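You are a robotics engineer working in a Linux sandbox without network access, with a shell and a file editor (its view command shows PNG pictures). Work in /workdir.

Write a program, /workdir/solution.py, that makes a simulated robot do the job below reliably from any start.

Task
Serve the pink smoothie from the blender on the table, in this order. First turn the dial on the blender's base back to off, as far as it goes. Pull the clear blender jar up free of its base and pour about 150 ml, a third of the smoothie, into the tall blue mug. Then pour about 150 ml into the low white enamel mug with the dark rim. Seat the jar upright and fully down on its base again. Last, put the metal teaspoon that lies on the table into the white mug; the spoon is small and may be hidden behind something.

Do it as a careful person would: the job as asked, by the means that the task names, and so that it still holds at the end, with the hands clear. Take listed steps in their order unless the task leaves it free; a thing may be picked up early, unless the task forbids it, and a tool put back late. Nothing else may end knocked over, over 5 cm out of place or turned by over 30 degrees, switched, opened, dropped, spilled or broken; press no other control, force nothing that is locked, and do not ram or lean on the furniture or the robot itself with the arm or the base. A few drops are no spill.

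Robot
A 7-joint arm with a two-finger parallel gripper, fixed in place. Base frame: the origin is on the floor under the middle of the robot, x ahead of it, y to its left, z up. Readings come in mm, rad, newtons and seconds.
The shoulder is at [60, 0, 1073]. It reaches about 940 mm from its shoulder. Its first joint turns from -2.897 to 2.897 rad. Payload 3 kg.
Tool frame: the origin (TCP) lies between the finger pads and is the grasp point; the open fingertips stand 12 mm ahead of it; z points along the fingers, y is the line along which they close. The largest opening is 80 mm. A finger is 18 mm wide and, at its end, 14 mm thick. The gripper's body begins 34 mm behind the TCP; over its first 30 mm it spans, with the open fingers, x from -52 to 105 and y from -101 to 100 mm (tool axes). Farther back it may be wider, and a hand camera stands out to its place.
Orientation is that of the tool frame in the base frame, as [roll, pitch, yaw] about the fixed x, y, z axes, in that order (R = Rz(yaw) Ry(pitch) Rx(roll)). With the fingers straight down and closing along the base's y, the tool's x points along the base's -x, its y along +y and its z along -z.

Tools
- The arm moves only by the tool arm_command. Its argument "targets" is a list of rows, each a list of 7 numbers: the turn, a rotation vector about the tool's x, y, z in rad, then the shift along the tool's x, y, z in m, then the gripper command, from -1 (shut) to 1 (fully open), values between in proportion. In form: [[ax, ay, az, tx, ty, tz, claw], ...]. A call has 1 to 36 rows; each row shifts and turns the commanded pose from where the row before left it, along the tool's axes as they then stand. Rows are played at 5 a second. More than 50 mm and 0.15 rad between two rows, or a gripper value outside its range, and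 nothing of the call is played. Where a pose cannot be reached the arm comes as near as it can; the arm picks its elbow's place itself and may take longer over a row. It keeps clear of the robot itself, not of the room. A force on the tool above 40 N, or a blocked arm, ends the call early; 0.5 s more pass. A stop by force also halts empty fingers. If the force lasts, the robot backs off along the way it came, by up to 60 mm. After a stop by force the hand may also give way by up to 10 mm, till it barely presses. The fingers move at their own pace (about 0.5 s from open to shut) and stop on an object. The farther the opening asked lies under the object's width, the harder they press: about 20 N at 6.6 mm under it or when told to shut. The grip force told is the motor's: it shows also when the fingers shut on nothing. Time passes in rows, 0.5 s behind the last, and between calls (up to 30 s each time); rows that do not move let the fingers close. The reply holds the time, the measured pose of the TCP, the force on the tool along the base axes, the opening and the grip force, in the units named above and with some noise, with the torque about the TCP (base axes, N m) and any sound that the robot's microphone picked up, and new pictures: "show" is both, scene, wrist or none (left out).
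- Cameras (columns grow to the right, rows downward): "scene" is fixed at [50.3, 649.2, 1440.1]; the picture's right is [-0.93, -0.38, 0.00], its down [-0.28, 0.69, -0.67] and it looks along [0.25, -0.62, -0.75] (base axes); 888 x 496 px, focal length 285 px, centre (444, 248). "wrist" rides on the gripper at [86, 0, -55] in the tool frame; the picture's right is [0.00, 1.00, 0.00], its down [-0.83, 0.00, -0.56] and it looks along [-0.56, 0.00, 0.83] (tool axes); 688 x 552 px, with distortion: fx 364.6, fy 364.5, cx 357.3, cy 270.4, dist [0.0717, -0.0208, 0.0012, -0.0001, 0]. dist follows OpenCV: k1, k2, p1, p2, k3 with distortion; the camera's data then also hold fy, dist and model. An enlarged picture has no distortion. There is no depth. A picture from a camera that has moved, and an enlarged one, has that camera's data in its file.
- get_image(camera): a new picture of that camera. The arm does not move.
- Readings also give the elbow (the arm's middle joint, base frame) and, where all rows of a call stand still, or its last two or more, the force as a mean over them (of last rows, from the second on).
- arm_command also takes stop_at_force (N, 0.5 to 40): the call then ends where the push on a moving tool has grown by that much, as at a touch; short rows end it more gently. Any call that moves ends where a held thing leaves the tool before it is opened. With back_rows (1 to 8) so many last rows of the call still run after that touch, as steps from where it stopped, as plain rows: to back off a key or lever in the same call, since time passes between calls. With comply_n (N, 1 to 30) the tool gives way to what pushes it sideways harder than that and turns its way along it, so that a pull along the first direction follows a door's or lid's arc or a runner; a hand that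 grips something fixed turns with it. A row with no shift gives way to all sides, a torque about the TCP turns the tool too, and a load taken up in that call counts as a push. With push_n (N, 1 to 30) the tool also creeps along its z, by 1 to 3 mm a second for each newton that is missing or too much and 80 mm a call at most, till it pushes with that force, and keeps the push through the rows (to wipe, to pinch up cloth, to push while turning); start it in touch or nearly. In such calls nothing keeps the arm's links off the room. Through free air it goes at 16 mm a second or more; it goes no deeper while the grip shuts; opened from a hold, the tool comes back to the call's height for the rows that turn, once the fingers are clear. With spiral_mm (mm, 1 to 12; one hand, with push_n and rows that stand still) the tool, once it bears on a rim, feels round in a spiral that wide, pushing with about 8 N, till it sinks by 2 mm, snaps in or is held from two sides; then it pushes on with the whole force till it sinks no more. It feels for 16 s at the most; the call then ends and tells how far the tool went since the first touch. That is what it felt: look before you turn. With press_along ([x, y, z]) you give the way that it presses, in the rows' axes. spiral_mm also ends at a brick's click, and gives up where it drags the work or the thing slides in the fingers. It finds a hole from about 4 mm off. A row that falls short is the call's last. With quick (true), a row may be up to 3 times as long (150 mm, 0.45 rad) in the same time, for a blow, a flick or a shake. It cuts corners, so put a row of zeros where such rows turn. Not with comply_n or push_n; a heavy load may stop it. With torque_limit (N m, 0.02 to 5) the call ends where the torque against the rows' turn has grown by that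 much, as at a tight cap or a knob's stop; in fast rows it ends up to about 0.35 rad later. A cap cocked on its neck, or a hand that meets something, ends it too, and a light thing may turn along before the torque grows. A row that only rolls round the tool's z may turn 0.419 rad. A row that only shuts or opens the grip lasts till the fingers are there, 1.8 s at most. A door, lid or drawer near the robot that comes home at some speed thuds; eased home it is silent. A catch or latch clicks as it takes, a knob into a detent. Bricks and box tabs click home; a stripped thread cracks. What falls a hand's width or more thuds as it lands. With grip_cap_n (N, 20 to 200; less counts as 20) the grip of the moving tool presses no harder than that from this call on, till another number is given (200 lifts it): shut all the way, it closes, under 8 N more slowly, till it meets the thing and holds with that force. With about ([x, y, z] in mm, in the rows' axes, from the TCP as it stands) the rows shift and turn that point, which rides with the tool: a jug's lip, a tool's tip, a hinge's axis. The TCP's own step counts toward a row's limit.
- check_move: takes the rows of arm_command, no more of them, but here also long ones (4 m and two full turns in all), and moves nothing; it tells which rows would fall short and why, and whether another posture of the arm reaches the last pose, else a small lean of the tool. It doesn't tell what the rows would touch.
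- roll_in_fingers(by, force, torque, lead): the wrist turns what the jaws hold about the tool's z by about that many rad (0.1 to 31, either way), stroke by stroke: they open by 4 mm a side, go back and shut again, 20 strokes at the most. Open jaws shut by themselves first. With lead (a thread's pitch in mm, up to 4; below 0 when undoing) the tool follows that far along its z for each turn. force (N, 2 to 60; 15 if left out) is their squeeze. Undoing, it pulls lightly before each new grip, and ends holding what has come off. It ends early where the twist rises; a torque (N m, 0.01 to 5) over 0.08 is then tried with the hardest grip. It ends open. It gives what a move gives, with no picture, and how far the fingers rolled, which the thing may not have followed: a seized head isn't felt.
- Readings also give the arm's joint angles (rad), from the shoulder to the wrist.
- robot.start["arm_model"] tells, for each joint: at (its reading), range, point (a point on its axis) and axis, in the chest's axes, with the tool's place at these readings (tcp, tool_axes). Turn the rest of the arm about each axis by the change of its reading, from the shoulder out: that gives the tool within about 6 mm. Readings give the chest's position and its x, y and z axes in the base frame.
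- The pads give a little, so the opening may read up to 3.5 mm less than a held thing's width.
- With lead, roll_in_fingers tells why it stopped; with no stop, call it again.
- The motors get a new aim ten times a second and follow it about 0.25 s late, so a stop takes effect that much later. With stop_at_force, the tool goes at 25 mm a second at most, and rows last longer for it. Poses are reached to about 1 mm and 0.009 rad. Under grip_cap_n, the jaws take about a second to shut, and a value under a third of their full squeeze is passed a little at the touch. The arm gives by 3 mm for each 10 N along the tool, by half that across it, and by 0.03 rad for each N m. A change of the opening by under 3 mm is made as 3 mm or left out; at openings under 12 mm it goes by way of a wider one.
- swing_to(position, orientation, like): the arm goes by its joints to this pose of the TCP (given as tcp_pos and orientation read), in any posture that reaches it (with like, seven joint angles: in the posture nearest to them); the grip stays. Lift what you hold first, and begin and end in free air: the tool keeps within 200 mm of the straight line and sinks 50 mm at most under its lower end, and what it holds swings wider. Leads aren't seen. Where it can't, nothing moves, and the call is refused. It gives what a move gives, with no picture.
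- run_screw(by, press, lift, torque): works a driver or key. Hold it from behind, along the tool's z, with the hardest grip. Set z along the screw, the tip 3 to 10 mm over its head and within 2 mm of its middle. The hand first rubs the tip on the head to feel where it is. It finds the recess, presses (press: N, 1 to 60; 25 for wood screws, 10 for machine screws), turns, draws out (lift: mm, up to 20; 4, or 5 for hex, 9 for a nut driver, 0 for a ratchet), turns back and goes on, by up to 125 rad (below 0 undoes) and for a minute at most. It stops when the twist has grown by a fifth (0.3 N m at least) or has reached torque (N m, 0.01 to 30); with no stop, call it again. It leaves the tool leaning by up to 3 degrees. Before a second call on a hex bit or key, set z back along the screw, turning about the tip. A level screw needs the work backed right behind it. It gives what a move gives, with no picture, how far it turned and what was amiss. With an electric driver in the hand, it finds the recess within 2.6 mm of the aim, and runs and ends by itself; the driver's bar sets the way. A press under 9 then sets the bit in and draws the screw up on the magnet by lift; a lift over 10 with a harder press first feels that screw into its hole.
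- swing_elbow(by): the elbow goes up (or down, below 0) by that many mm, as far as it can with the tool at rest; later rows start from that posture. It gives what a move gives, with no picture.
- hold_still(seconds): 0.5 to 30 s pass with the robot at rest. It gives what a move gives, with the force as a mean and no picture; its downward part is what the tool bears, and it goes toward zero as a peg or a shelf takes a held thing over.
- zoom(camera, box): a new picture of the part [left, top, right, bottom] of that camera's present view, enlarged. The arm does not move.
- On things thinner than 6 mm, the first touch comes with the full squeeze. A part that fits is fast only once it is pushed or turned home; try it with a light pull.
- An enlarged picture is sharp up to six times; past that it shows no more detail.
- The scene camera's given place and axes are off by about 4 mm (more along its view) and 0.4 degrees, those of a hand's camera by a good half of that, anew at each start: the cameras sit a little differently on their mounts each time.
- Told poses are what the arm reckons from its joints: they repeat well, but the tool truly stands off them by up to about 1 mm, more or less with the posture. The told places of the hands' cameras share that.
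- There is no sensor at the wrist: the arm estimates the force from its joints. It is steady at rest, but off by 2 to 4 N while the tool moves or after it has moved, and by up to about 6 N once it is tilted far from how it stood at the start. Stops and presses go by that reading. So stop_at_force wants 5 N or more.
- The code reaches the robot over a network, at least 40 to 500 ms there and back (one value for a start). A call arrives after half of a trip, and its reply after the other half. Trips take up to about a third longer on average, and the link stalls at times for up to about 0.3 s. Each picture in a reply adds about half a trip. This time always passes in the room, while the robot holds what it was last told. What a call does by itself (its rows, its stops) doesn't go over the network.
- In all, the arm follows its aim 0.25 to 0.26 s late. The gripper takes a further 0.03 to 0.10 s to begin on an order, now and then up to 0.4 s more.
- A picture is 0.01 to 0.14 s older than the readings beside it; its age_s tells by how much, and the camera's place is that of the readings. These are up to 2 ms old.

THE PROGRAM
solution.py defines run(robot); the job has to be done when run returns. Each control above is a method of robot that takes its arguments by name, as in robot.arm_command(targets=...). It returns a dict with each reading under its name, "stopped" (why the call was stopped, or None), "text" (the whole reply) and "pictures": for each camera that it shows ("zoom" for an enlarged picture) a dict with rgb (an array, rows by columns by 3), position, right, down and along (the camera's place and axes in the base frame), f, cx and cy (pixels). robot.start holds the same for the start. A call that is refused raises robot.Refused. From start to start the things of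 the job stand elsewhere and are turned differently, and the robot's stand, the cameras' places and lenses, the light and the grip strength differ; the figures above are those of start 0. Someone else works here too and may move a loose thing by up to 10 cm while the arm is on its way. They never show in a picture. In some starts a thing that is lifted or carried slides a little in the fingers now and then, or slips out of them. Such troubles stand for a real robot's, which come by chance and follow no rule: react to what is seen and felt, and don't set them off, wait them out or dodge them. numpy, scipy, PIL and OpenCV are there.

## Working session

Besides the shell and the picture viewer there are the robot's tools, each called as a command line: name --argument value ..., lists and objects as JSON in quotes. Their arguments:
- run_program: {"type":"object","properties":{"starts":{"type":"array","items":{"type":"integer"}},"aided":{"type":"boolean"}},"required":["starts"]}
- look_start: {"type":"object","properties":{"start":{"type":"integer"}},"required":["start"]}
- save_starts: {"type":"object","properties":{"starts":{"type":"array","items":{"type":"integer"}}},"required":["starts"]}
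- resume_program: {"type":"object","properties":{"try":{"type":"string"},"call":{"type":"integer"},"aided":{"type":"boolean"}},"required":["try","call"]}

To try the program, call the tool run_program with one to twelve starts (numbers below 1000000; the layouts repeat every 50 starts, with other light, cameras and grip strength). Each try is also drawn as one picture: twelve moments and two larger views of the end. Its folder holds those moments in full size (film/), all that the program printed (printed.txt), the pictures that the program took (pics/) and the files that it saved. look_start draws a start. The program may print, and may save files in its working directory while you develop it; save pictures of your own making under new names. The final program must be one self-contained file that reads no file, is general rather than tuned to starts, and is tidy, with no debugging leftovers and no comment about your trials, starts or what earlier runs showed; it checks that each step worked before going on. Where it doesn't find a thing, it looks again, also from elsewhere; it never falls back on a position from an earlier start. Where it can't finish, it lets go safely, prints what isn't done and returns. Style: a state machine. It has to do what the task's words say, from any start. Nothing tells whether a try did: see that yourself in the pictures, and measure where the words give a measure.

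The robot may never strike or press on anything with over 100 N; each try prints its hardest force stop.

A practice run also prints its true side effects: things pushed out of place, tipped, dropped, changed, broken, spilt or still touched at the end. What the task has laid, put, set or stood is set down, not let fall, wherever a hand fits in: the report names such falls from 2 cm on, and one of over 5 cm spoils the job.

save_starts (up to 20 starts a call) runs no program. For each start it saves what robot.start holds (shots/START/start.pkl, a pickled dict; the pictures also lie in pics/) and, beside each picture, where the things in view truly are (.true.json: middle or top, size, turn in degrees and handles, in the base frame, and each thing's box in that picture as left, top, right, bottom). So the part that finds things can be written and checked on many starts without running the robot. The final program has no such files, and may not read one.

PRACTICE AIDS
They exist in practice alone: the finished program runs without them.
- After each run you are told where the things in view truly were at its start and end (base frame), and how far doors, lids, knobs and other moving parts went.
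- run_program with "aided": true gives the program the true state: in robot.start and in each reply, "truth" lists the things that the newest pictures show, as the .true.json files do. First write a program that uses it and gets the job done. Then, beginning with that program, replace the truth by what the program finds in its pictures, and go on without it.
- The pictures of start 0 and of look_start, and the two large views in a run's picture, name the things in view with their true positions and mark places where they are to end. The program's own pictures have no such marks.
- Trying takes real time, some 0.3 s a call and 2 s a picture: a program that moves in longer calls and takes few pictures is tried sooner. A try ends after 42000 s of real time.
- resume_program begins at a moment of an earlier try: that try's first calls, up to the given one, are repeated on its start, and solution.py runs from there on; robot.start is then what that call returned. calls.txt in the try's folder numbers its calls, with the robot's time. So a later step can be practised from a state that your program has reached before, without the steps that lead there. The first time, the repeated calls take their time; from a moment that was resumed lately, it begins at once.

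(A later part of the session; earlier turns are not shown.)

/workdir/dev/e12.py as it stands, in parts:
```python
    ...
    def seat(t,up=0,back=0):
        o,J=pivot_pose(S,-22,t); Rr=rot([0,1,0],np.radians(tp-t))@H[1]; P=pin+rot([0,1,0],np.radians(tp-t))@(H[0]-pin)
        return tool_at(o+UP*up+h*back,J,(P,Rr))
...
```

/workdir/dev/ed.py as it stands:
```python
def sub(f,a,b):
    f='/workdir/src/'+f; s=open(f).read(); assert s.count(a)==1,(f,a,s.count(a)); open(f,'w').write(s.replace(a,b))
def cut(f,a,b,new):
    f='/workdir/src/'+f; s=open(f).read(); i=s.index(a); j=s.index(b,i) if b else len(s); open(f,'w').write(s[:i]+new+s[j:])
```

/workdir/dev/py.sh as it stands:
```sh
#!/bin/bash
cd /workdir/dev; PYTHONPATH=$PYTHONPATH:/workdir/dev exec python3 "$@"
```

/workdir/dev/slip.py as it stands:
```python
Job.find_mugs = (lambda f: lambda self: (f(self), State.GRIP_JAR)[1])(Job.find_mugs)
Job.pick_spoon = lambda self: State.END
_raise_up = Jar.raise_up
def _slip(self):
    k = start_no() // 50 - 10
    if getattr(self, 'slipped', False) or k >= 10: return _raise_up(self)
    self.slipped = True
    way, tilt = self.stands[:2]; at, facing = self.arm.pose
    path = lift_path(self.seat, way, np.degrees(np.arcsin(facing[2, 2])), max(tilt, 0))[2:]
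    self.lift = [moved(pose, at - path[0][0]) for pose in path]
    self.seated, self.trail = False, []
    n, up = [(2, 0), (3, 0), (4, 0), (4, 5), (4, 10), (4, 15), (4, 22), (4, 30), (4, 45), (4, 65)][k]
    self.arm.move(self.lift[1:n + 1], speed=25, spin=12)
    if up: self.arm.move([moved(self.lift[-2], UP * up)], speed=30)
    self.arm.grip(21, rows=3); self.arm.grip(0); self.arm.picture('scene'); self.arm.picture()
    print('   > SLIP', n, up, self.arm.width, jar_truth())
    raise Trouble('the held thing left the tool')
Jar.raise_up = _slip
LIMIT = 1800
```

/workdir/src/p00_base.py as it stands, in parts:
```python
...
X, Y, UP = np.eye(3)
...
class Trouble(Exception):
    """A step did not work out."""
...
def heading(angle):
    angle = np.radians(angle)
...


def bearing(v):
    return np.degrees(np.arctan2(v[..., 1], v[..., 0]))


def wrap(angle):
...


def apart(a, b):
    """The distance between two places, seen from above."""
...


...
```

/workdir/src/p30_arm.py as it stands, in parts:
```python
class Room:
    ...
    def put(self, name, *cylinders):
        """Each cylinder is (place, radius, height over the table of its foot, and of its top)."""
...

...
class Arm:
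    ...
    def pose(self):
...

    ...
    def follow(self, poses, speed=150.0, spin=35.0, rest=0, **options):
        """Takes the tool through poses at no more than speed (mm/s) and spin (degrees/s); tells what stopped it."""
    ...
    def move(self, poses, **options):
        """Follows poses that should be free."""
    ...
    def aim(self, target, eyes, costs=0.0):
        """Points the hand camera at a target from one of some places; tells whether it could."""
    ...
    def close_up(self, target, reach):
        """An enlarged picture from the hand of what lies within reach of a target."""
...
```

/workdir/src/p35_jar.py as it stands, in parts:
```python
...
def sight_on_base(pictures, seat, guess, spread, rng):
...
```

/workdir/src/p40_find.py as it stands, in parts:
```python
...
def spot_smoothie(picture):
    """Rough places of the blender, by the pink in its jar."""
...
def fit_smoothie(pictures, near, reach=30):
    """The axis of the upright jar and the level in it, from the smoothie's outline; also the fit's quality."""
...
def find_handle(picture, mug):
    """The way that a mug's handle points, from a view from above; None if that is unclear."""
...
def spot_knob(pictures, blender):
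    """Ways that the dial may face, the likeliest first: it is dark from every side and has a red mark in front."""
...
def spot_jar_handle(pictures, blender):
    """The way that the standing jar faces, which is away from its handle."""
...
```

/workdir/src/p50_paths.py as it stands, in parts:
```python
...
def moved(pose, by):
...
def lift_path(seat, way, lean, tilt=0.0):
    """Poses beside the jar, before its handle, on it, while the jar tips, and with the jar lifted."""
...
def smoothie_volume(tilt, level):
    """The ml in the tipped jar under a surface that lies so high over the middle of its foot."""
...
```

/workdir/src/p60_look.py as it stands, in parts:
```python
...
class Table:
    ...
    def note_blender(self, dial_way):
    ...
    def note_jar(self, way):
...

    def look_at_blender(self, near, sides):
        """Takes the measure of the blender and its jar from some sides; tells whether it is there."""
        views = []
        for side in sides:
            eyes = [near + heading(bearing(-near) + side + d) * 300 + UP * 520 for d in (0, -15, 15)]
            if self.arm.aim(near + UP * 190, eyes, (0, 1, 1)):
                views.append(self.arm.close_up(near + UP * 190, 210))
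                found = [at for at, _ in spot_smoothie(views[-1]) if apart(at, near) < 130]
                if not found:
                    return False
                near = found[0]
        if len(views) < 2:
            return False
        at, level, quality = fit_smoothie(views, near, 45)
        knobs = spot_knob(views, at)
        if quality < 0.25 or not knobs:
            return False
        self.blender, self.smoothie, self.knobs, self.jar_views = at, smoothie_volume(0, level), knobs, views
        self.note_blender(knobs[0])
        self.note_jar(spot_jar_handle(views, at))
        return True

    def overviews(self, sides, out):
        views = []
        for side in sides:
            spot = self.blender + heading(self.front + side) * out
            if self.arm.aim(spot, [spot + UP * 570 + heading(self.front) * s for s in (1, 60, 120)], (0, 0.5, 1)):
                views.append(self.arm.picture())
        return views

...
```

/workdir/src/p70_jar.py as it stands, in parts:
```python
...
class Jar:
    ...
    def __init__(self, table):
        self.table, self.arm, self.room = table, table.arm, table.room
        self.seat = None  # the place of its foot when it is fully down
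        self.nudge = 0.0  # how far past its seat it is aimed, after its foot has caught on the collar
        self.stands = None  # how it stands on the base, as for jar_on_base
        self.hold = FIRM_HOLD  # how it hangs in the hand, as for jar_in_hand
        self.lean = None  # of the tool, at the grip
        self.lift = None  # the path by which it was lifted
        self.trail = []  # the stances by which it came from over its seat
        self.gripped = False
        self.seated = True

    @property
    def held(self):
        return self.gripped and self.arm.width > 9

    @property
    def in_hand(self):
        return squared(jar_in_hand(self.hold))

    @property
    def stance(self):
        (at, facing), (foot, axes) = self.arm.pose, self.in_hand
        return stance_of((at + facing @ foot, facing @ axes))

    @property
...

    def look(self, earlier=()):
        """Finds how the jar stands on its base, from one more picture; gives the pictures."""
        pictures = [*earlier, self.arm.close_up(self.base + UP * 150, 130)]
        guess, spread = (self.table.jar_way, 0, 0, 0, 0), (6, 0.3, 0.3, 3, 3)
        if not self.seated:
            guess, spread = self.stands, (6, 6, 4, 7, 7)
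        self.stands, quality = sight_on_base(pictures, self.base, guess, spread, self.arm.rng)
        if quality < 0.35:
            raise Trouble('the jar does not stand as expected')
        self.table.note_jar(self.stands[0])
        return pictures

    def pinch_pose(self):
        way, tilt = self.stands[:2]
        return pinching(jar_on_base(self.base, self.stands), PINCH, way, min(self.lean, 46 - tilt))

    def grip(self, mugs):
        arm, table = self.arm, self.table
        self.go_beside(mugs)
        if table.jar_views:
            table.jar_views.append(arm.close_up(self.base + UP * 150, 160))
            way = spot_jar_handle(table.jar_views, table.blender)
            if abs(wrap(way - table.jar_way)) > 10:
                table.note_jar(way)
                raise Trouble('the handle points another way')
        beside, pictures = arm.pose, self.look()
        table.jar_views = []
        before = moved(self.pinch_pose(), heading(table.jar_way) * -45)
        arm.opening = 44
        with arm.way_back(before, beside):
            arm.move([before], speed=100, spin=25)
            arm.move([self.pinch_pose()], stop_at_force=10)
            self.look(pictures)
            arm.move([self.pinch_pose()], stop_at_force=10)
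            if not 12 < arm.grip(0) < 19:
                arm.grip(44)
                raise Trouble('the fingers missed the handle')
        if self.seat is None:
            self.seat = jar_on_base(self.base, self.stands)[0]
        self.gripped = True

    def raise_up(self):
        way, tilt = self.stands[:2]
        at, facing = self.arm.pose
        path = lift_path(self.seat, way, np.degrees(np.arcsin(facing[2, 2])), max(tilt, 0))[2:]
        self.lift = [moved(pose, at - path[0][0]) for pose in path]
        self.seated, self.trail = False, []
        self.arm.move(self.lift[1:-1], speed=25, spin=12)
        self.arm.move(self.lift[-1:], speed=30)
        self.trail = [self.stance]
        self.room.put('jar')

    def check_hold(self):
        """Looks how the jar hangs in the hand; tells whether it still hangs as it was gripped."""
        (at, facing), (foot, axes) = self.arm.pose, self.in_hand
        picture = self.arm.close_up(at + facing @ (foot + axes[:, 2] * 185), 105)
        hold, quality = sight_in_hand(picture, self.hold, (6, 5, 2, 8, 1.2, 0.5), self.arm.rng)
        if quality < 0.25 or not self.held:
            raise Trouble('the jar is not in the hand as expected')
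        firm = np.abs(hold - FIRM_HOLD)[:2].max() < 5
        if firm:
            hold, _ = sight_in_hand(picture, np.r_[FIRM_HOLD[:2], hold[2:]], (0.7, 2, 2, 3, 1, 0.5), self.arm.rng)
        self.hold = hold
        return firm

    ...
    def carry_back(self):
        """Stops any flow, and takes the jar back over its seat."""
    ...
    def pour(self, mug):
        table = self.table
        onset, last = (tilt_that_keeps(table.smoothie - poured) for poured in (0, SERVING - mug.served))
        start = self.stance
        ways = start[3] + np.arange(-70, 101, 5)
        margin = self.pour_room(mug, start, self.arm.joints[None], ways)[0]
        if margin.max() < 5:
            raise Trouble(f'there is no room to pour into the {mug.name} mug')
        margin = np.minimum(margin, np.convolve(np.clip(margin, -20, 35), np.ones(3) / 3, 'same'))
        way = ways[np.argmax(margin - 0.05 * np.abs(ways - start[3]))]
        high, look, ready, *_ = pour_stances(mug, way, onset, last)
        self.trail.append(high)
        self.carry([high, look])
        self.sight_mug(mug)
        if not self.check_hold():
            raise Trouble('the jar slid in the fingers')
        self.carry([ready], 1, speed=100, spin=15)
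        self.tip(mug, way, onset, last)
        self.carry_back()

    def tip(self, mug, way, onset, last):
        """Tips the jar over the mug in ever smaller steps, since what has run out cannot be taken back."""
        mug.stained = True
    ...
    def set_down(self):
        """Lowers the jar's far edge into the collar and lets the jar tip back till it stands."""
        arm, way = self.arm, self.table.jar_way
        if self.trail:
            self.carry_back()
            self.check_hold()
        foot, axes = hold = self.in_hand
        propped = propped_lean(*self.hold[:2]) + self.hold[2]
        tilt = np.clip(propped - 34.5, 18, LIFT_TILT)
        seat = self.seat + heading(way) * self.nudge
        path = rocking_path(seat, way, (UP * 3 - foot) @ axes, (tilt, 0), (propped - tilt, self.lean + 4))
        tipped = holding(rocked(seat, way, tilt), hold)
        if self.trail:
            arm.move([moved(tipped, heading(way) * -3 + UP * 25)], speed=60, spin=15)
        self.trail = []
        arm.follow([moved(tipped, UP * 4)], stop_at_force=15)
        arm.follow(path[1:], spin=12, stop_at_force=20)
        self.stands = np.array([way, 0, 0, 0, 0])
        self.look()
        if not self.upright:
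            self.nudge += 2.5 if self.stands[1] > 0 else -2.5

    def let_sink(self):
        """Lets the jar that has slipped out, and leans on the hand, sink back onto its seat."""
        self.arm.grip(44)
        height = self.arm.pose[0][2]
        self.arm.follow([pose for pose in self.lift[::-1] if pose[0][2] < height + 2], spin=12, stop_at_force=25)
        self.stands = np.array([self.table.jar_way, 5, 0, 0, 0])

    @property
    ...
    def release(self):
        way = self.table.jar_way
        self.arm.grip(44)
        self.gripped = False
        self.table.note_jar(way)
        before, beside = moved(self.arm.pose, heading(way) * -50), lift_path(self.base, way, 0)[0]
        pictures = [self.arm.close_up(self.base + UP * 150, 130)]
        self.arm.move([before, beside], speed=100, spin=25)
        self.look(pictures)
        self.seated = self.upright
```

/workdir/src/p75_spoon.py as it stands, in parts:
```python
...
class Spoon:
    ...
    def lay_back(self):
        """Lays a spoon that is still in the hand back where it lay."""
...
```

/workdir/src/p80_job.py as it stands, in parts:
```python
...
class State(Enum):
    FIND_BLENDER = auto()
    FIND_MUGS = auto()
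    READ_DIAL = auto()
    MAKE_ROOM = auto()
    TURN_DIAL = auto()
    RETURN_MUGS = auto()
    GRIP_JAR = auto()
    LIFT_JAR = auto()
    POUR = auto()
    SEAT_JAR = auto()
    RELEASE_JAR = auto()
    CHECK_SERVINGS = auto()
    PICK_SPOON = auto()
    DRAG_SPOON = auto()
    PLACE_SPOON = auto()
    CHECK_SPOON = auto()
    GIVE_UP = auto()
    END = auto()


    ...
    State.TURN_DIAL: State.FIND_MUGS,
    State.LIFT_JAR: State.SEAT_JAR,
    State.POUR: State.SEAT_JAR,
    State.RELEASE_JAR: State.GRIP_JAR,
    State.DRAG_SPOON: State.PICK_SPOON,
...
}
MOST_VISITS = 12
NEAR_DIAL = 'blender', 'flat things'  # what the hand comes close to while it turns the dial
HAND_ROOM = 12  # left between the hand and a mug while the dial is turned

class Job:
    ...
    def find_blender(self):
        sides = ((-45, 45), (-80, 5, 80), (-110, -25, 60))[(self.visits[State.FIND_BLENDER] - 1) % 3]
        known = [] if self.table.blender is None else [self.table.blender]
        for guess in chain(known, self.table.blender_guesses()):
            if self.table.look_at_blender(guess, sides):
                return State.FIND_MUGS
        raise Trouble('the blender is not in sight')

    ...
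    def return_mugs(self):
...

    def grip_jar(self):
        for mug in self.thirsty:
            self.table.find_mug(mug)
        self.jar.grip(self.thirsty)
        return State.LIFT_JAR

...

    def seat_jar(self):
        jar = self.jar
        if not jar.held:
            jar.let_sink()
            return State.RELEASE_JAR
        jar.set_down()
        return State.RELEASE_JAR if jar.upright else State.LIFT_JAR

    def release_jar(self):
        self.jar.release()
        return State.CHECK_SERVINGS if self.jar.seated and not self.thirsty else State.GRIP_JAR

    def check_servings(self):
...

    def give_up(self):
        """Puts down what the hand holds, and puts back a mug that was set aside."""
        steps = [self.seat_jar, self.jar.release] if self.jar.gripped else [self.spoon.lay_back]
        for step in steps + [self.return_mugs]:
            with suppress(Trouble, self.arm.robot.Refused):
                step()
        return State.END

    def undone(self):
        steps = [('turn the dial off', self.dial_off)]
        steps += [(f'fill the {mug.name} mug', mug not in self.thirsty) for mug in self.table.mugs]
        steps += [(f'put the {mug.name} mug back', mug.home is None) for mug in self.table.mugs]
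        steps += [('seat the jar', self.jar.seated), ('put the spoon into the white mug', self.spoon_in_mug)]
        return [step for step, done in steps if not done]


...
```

View /workdir/tmp/a.jpg

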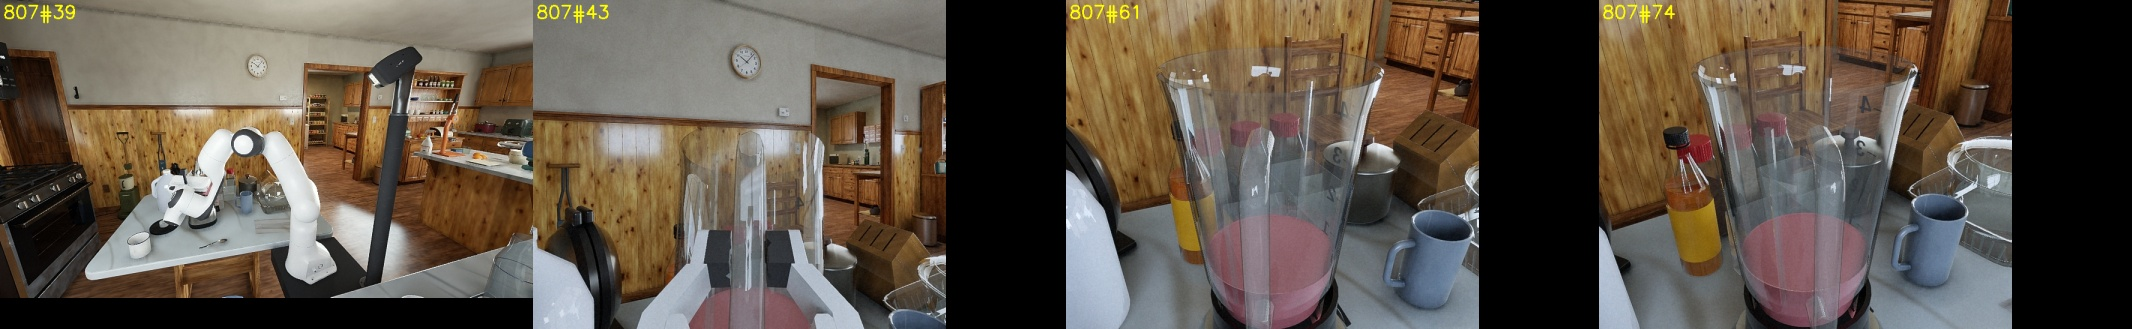

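```bash
cd /workdir; dev/py.sh - <<'E'
from ed import *
cut('p70_jar.py','    def look(self','    def pinch_pose','''    def look(self, earlier=()):
        """Finds how the jar stands on its base, from one more picture; gives the pictures."""
        pictures, way = [*earlier, self.arm.close_up(self.base + UP * 150, 130)], self.table.jar_way
        guesses = [((way, 0, 0, 0, 0), (6, 0.3, 0.3, 3, 3))]
        if not self.seated:
            guesses.append(((way, 5, 0, 0, 0), (6, 7, 4, 7, 7)))
        stands, quality = max((sight_on_base(pictures, self.base, *guess, self.arm.rng) for guess in guesses),
                              key=lambda fit: fit[1])
        if quality < 0.35:
            raise Trouble('the jar does not stand as expected')
        self.stands = stands
        self.table.note_jar(stands[0])
        return pictures

''')
cut('p70_jar.py','    def raise_up','    def check_hold','''    def raise_up(self):
        way, tilt = self.stands[:2]
        at, facing = self.arm.pose
        first, *path = lift_path(self.seat, way, np.degrees(np.arcsin(facing[2, 2])), max(tilt, 0))[2:]
        *tipping, lifted = (moved(pose, at - first[0]) for pose in path)
        self.seated, self.trail = False, []
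        self.arm.move(tipping, speed=25, spin=12)
        self.arm.move([lifted], speed=30)
        self.trail = [self.stance]
        self.room.put('jar')

''')
sub('p70_jar.py',"        self.lift = None  # the path by which it was lifted\n","")
sub('p70_jar.py',"""            self.carry_back()
            self.check_hold()
        foot,""","""            self.carry_back()
        with suppress(Trouble):
            self.check_hold()
        foot,""")
sub('p70_jar.py',"        self.stands = np.array([way, 0, 0, 0, 0])\n","")
cut('p70_jar.py','    def let_sink','    @property\n    def upright','''    def let_sink(self):
        """Lets the jar that has slipped, and leans on the hand, sink back onto its seat."""
        self.arm.grip(44)
        path = lift_path(self.seat, self.table.jar_way, self.lean)[:1:-1]
        self.arm.follow([pose for pose in path if pose[0][2] < self.arm.pose[0][2] + 2], spin=12, stop_at_force=25)

''')
sub('p70_jar.py',"""        pictures = [self.arm.close_up(self.base + UP * 150, 130)]
        self.arm.move([before, beside], speed=100, spin=25)
        self.look(pictures)
""","""        self.arm.move([before, beside], speed=60, spin=25)
        self.look()
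""")
sub('p70_jar.py',"""    @property
    def in_hand(self):""","""    @property
    def nearly_lost(self):
        return self.hold[1] > 7

    @property
    def in_hand(self):""")
sub('p70_jar.py',"""            if abs(wrap(way - table.jar_way)) > 10:
                table.note_jar(way)
                raise""","""            if abs(wrap(way - table.jar_way)) > 10:
                raise""")
cut('p60_look.py','    def look_at_blender','    def overviews','''    def side_view(self, near, side):
        """A close view of the blender from one side; None if there is no room for it."""
        eyes = [near + heading(bearing(-near) + side + d) * 300 + UP * 520 for d in (0, -15, 15)]
        return self.arm.close_up(near + UP * 190, 210) if self.arm.aim(near + UP * 190, eyes, (0, 1, 1)) else None

    def look_at_blender(self, near, sides):
        """Takes the measure of the blender and its jar from some sides; tells whether it is there."""
        views = []
        for side in sides:
            view = self.side_view(near, side)
            if view:
                found = [at for at, _ in spot_smoothie(view) if apart(at, near) < 130]
                if not found:
                    return False
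                near, views = found[0], views + [view]
        if len(views) < 2:
            return False
        at, level, quality = fit_smoothie(views, near, 45)
        knobs = spot_knob(views, at)
        if quality < 0.25 or not knobs:
            return False
        self.blender, self.smoothie, self.knobs, self.jar_views = at, smoothie_volume(0, level), knobs, views
        self.note_blender(knobs[0])
        self.note_jar(spot_jar_handle(views, at))
        return True

    def find_jar_handle(self, sides):
        self.jar_views += filter(None, (self.side_view(self.blender, side) for side in sides))
        if not self.jar_views:
            raise Trouble('the jar is not in sight')
        self.note_jar(spot_jar_handle(self.jar_views, self.blender))

''')
sub('p80_job.py',"    GRIP_JAR = auto()\n","    FIND_HANDLE = auto()\n    GRIP_JAR = auto()\n")
sub('p80_job.py',"    State.LIFT_JAR: State.SEAT_JAR,","    State.GRIP_JAR: State.FIND_HANDLE,\n    State.LIFT_JAR: State.SEAT_JAR,")
sub('p80_job.py',"State.RELEASE_JAR: State.GRIP_JAR,","State.RELEASE_JAR: State.FIND_HANDLE,")
sub('p80_job.py',"MOST_VISITS = 12\n","MOST_VISITS = 12\nSIDES = (-45, 45), (-80, 5, 80), (-110, -25, 60)  # from which the blender is viewed, in turn\n")
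sub('p80_job.py',"""        sides = ((-45, 45), (-80, 5, 80), (-110, -25, 60))[(self.visits[State.FIND_BLENDER] - 1) % 3]
""","""        sides = SIDES[(self.visits[State.FIND_BLENDER] - 1) % 3]
""")
sub('p80_job.py',"    def grip_jar(self):","""    def find_handle(self):
        self.table.find_jar_handle(SIDES[self.visits[State.FIND_HANDLE] % 3])
        return State.GRIP_JAR

    def grip_jar(self):""")
cut('p80_job.py','    def seat_jar','    def release_jar','''    def seat_jar(self):
        jar = self.jar
        if jar.held:
            jar.set_down()
            if jar.upright:
                return State.RELEASE_JAR
            if not jar.nearly_lost:
                return State.LIFT_JAR
        jar.let_sink()
        return State.RELEASE_JAR

''')
cut('p80_job.py','    def give_up','    def undone','''    def give_up(self):
        """Puts down what the hand holds, and puts back a mug that was set aside."""
        self.spoon.lay_back()
        if self.jar.gripped:
            self.seat_jar()
            self.jar.release()
        self.return_mugs()
        return State.END

''')
E
grep -n "self.lift\b" src/*.py; sed -i 's/self.arm.grip(21, rows=3); self.arm.grip(0);/self.arm.grip(21, rows=3); k % 2 or self.arm.grip(0); self.gripped = k % 2 == 0;/' dev/slip.py; sed -n '/def set_down/,/def let_sink/p' src/p70_jar.py
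```

```text
    def set_down(self):
        """Lowers the jar's far edge into the collar and lets the jar tip back till it stands."""
        arm, way = self.arm, self.table.jar_way
        if self.trail:
            self.carry_back()
        with suppress(Trouble):
            self.check_hold()
        foot, axes = hold = self.in_hand
        propped = propped_lean(*self.hold[:2]) + self.hold[2]
        tilt = np.clip(propped - 34.5, 18, LIFT_TILT)
        seat = self.seat + heading(way) * self.nudge
        path = rocking_path(seat, way, (UP * 3 - foot) @ axes, (tilt, 0), (propped - tilt, self.lean + 4))
        tipped = holding(rocked(seat, way, tilt), hold)
        if self.trail:
            arm.move([moved(tipped, heading(way) * -3 + UP * 25)], speed=60, spin=15)
        self.trail = []
        arm.follow([moved(tipped, UP * 4)], stop_at_force=15)
        arm.follow(path[1:], spin=12, stop_at_force=20)
        self.look()
        if not self.upright:
            self.nudge += 2.5 if self.stands[1] > 0 else -2.5

    def let_sink(self):
```

```bash
cd /workdir; ls; wc -l src/*.py dev/*.py; cat dev/mk.sh; ls tries 2>/dev/null | tail -5
```

```text
dev
keep
pics
runs
shots
solution.py
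src
start0
t0.txt
tmp
    90 src/p00_base.py
    83 src/p10_picture.py
    84 src/p20_kin.py
   258 src/p30_arm.py
   146 src/p35_jar.py
   271 src/p40_find.py
   175 src/p50_paths.py
   227 src/p60_look.py
   236 src/p70_jar.py
   135 src/p75_spoon.py
   252 src/p80_job.py
    14 dev/data.py
    19 dev/e1.py
    28 dev/e10.py
    34 dev/e11.py
    66 dev/e12.py
    39 dev/e13.py
    25 dev/e2.py
    33 dev/e3.py
    12 dev/e4.py
    20 dev/e5.py
    37 dev/e6.py
    42 dev/e7.py
    27 dev/e8.py
    50 dev/e9.py
     4 dev/ed.py
    19 dev/fake.py
    26 dev/jar0.py
     6 dev/jar1.py
    74 dev/kin.py
    55 dev/lib0.py
    34 dev/m1.py
    19 dev/m2.py
    24 dev/m3.py
     2 dev/nojar.py
    12 dev/nopour.py
    18 dev/p1.py
    22 dev/p2.py
    11 dev/p3.py
    16 dev/p4.py
    40 dev/p5.py
    21 dev/p6.py
    11 dev/p7.py
    36 dev/p8.py
    34 dev/plan0.py
    17 dev/rec.py
    42 dev/s1.py
     6 dev/s2.py
     6 dev/s3.py
    13 dev/sheet.py
     9 dev/show.py
     3 dev/skin.py
    19 dev/slip.py
    86 dev/spy.py
    32 dev/timed.py
    23 dev/v1.py
    24 dev/v10.py
    16 dev/v11.py
    13 dev/v12.py
    18 dev/v13.py
    14 dev/v14.py
     8 dev/v15.py
    19 dev/v16.py
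    10 dev/v2.py
    24 dev/v3.py
    16 dev/v4.py
    31 dev/v5.py
    18 dev/v6.py
    22 dev/v7.py
    22 dev/v8.py
    21 dev/v9.py
    24 dev/vis.py
  3443 total
#!/bin/bash
# mk.sh [extra files] -> solution.py
cd /workdir; cat src/p*.py "$@" > solution.py; python3 -m pyflakes solution.py 2>/dev/null; python3 -c "import ast;ast.parse(open('solution.py').read())"
```

```bash
cd /workdir; cat src/p00_base.py src/p10_picture.py src/p20_kin.py
```

```text
"""Serve the smoothie: dial off, pour into both mugs, seat the jar, put the spoon into the white mug.

Lengths are in mm and angles in degrees (joints in rad). Places are in the robot's base frame.
A pose is a pair (position, rotation matrix).
"""
import warnings
from collections import Counter
from contextlib import contextmanager, suppress
from dataclasses import dataclass, replace
from enum import Enum, auto
from itertools import chain, product

import cv2
import numpy as np
from scipy.optimize import brentq, minimize
from scipy.spatial.transform import Rotation as Rot

X, Y, UP = np.eye(3)
TABLE = 760.0


class Trouble(Exception):
    """A step did not work out."""


# ---------------------------------------------------------------- geometry

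def unit(v):
    v = np.asarray(v, float)
    return v / np.linalg.norm(v, axis=-1, keepdims=True)


def heading(angle):
    angle = np.radians(angle)
    return np.stack([np.cos(angle), np.sin(angle), 0 * angle], -1)


def bearing(v):
    return np.degrees(np.arctan2(v[..., 1], v[..., 0]))


def wrap(angle):
    return (angle + 180) % 360 - 180


def apart(a, b):
    """The distance between two places, seen from above."""
    return np.linalg.norm(np.asarray(a)[..., :2] - np.asarray(b)[..., :2], axis=-1)


def turn(axis, angle):
    return Rot.from_rotvec(np.multiply.outer(np.radians(angle), unit(axis))).as_matrix()


def frame(z, x):
    z = unit(z)
    x = unit(x - z * (x @ z))
    return np.column_stack([x, np.cross(z, x), z])


def circle(count):
    return heading(np.arange(count) * 360 / count)


def offset(a, b):
    """The turn (a rotation vector, in rad) and the shift from pose a to pose b, along the axes of a."""
    return Rot.from_matrix(a[1].T @ b[1]).as_rotvec(), (b[0] - a[0]) @ a[1]


def between(a, b, step, swing):
    """Evenly spaced poses that lead from pose a to pose b."""
    spin, shift = offset(a, b)
    count = int(max(np.linalg.norm(shift) / step, np.degrees(np.linalg.norm(spin)) / swing)) + 1
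    return [(a[0] + (b[0] - a[0]) * s, a[1] @ Rot.from_rotvec(spin * s).as_matrix())
            for s in np.arange(1, count + 1) / count]


def ramp(value, low, high):
    return np.clip((value - low) / (high - low), 0, 1)


def refine(score, start, steps, rounds=300):
    """The nearest peak of a score, and its height."""
    start = np.asarray(start, float)
    simplex = start + np.vstack([np.zeros(len(start)), np.diag(steps)])
    best = minimize(lambda v: -score(v), start, method='Nelder-Mead',
                    options={'initial_simplex': simplex, 'xatol': 0.03, 'fatol': 1e-4, 'maxfev': rounds})
    return best.x, -best.fun


# ---------------------------------------------------------------- pictures

CAMERA_AT = np.array([85.6, 0.0, -54.6])
CAMERA_AXES = turn(Y, -34.23) @ turn(UP, 90)
FINGER_SLOPE = 0.2  # the fingers may hide whatever lies farther below the hand camera's axis


class Picture:
    """A picture with its camera, read at places in the room."""

    def __init__(self, data, on_hand=True, mount_error=(0, 0, 0)):
        self.rgb = np.asarray(data['rgb'], np.float32)
        self.axes = np.column_stack([data['right'], data['down'], data['along']])
        facing = self.axes @ CAMERA_AXES.T
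        self.tool = data['position'] - facing @ CAMERA_AT, facing
        self.eye = data['position'] + facing @ mount_error
        self.focal = np.array([data['f'], data.get('fy') or data['f']], float)
        self.centre = np.array([data['cx'], data['cy']], float)
        self.lens = data.get('dist')
        self.size = np.array(self.rgb.shape[1::-1])
        self.on_hand = on_hand

    def pixels(self, points):
        ray = (points - self.eye) @ self.axes
        slope = ray[..., :2] / np.maximum(ray[..., 2:], 1e-3)
        if self.lens is not None:
            k1, k2, p1, p2 = self.lens[:4]
            x, y = slope[..., 0], slope[..., 1]
            r2 = np.minimum(x * x + y * y, 2.2)
            gain = 1 + k1 * r2 + k2 * r2 * r2
            slope = np.stack([x * gain + 2 * p1 * x * y + p2 * (r2 + 2 * x * x),
                              y * gain + p1 * (r2 + 2 * y * y) + 2 * p2 * x * y], -1)
        return self.centre + self.focal * slope

    def shows(self, points, past_fingers=True):
        pixels = self.pixels(points)
        inside = ((pixels > 2) & (pixels < self.size - 2)).all(-1)
        if self.on_hand and past_fingers:
            inside &= pixels[..., 1] < self.centre[1] + self.focal[1] * FINGER_SLOPE
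        return inside

    def scale(self, point):
        """Pixels per mm at a place."""
        return self.focal[0] / max((point - self.eye) @ self.axes[:, 2], 1.0)

    def blurred(self, sigma):
        return cv2.GaussianBlur(self.rgb, (0, 0), max(sigma, 0.5))

    def sample(self, points, image=None):
        return read(self.rgb if image is None else image, self.pixels(points))


def read(image, pixels):
    """An image's values at any array of pixel places."""
    flat = np.clip(pixels.reshape(-1, 2) - 0.5, -1e4, 1e4).astype(np.float32)
    padded = np.pad(flat, ((0, 1024 - len(flat) % 1024), (0, 0))).reshape(-1, 1024, 2)
    values = cv2.remap(image, padded, None, cv2.INTER_LINEAR, borderMode=cv2.BORDER_REPLICATE)
    return values.reshape(-1, *image.shape[2:])[:len(flat)].reshape(*pixels.shape[:-1], *image.shape[2:])


def grid(centre, reach, step):
    """A level square of places round a centre; its rows run along y and its columns along x."""
    span = np.arange(-int(reach / step), int(reach / step) + 1) * step
    x, y = np.meshgrid(span, span)
    return centre + np.stack([x, y, 0 * x], -1)


def mount_error(picture, opening):
    """How far the hand camera sits off its told place, from the seams between the white fingers and their dark pads."""
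    at, facing = picture.tool
    seam = np.vstack([np.linspace((9, 9.1, 9), (9, 9.1, -5), 14), np.linspace((8, 7.6, -6), (-7, 7.6, -6), 7)])
    seam = seam + Y * opening / 2
    light = picture.blurred(1).mean(-1)

    def score(error, gap=0.3):
        white, dark = (np.vstack([seam + Y * s, (seam + Y * s) * [1, -1, 1]]) for s in (gap, -gap))
        white, dark = (picture.sample(at + (side - error[..., None, :]) @ facing.T, light) for side in (white, dark))
        return (np.tanh((white - dark) / 80) * ramp(white, 60, 200)).mean(-1)

    errors = np.array(list(product(np.arange(-10, 10.1, 0.8), repeat=3)))
    return refine(score, errors[score(errors, 0.6).argmax()], [0.4] * 3)[0]


# ---------------------------------------------------------------- the arm and the room it moves in

HAND_SKIN = np.array(
    [(0, y, -57, 23) for y in range(-84, 85, 21)] + [(0, y, -84, 28) for y in range(-78, 79, 26)]
    + [(0, 0, -140, 52), (0, -70, -122, 32), (0, 70, -122, 32), (-40, 0, -65, 25), (95, 0, -67, 22),
       (60, 0, -85, 12), (0, -15, -22, 15), (0, 15, -22, 15)], float)
WRIST_SKIN = np.array([(0, 0, -190, 54), (0, 0, -250, 54)], float)


class Kinematics:
    """The arm's joints and a skin of spheres, for many postures at once."""

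    def __init__(self, start):
        model = start['arm_model']
        chest, axes = np.array(start['chest position']), np.array(start['chest axes'])
        self.home = np.array(model['at'])
        self.low, self.high = np.array(model['range']).T
        self.points = chest + np.array(model['point']) @ axes
        self.axes = np.array([unit(a) for a in np.array(model['axis']) @ axes])
        self.tcp = np.array(start['tcp_pos'])
        self.tool = Rot.from_euler('xyz', start['orientation']).as_matrix()
        self.cross = np.cross(np.eye(3)[None], self.axes[:, None, :])
        self.shoulder = self.points[1]
        elbow, wrist = self.points[3], self.points[5]
        upper, hinge, fore, side = self.axes[2:6]
        skin = [(2, self.shoulder + upper * s, 62) for s in (130, 200, 270)]
        skin += [(3, elbow + hinge * s, 60) for s in (-55, 0, 55)]
        skin += [(4, wrist - fore * back + side * out, r) for back, out, r in (
            (300, 0, 62), (230, 0, 60), (180, 45, 52), (130, 80, 42), (80, 90, 44), (0, 78, 56), (0, 35, 56))]
        skin += [(5, wrist - side * 5, 54)]
        for link, balls in ((5, WRIST_SKIN), (6, HAND_SKIN)):
            skin += [(link, self.tcp + self.tool @ ball[:3], ball[3]) for ball in balls]
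        self.link = np.array([s[0] for s in skin])
        self.hand = self.link == 6
        self.skin = np.array([s[1] for s in skin])
        self.radii = np.array([s[2] for s in skin], float)

    def links(self, q):
        turn, shift = np.tile(np.eye(3), (len(q), 1, 1)), np.zeros((len(q), 3))
        turns, shifts = [], []
        for k, point, angle in zip(self.cross, self.points, (q - self.home).T):
            angle = angle[:, None, None]
            after = turn @ (np.eye(3) + np.sin(angle) * k + (1 - np.cos(angle)) * (k @ k))
            turn, shift = after, shift + (turn - after) @ point
            turns.append(turn)
            shifts.append(shift)
        return np.stack(turns, 1), np.stack(shifts, 1)

    def tool_pose(self, q):
        turns, shifts = self.links(q)
        return turns[:, 6] @ self.tcp + shifts[:, 6], turns[:, 6] @ self.tool

    def spheres(self, q):
        turns, shifts = self.links(q)
        return np.einsum('nsij,sj->nsi', turns[:, self.link], self.skin) + shifts[:, self.link]

    def solve(self, q, p, R, steps=40):
        """Postures near q that put the tool at (p, R), and which of them got there."""
        for _ in range(steps):
            turns, shifts = self.links(q)
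            tcp = turns[:, 6] @ self.tcp + shifts[:, 6]
            twist = Rot.from_matrix(R @ (turns[:, 6] @ self.tool).transpose(0, 2, 1)).as_rotvec()
            error = np.hstack([(p - tcp) / 300, twist])
            miss = np.linalg.norm(error, axis=1)
            if miss.max() < 1e-3:
                break
            axes = np.einsum('nkij,kj->nki', turns, self.axes)
            points = np.einsum('nkij,kj->nki', turns, self.points) + shifts
            jac = np.concatenate([np.cross(axes, tcp[:, None] - points) / 300, axes], 2)
            for _ in range(2):
                gram = jac.transpose(0, 2, 1) @ jac + 2e-3 * np.eye(6)
                step = (jac @ np.linalg.solve(gram, error[..., None]))[..., 0]
                stuck = ((q <= self.low) & (step < 0)) | ((q >= self.high) & (step > 0))
                jac = jac * ~stuck[..., None]
            step *= np.minimum(1, 0.4 / np.maximum(np.abs(step).max(1, keepdims=True), 1e-9))
            q = np.clip(q + step, self.low, self.high)
        return q, miss < 4e-3

    def slack(self, q):
        """How far the postures are from the joints' stops and from a stretched elbow, in rad."""
        return np.minimum(np.minimum(q - self.low, self.high - q).min(-1), q[..., 3] - 0.55)

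    def seeds(self, count, rng):
        return rng.uniform(self.low, self.high, (count, 7)) * [0.6, 0.8, 0.7, 1, 0.9, 1, 1]
```

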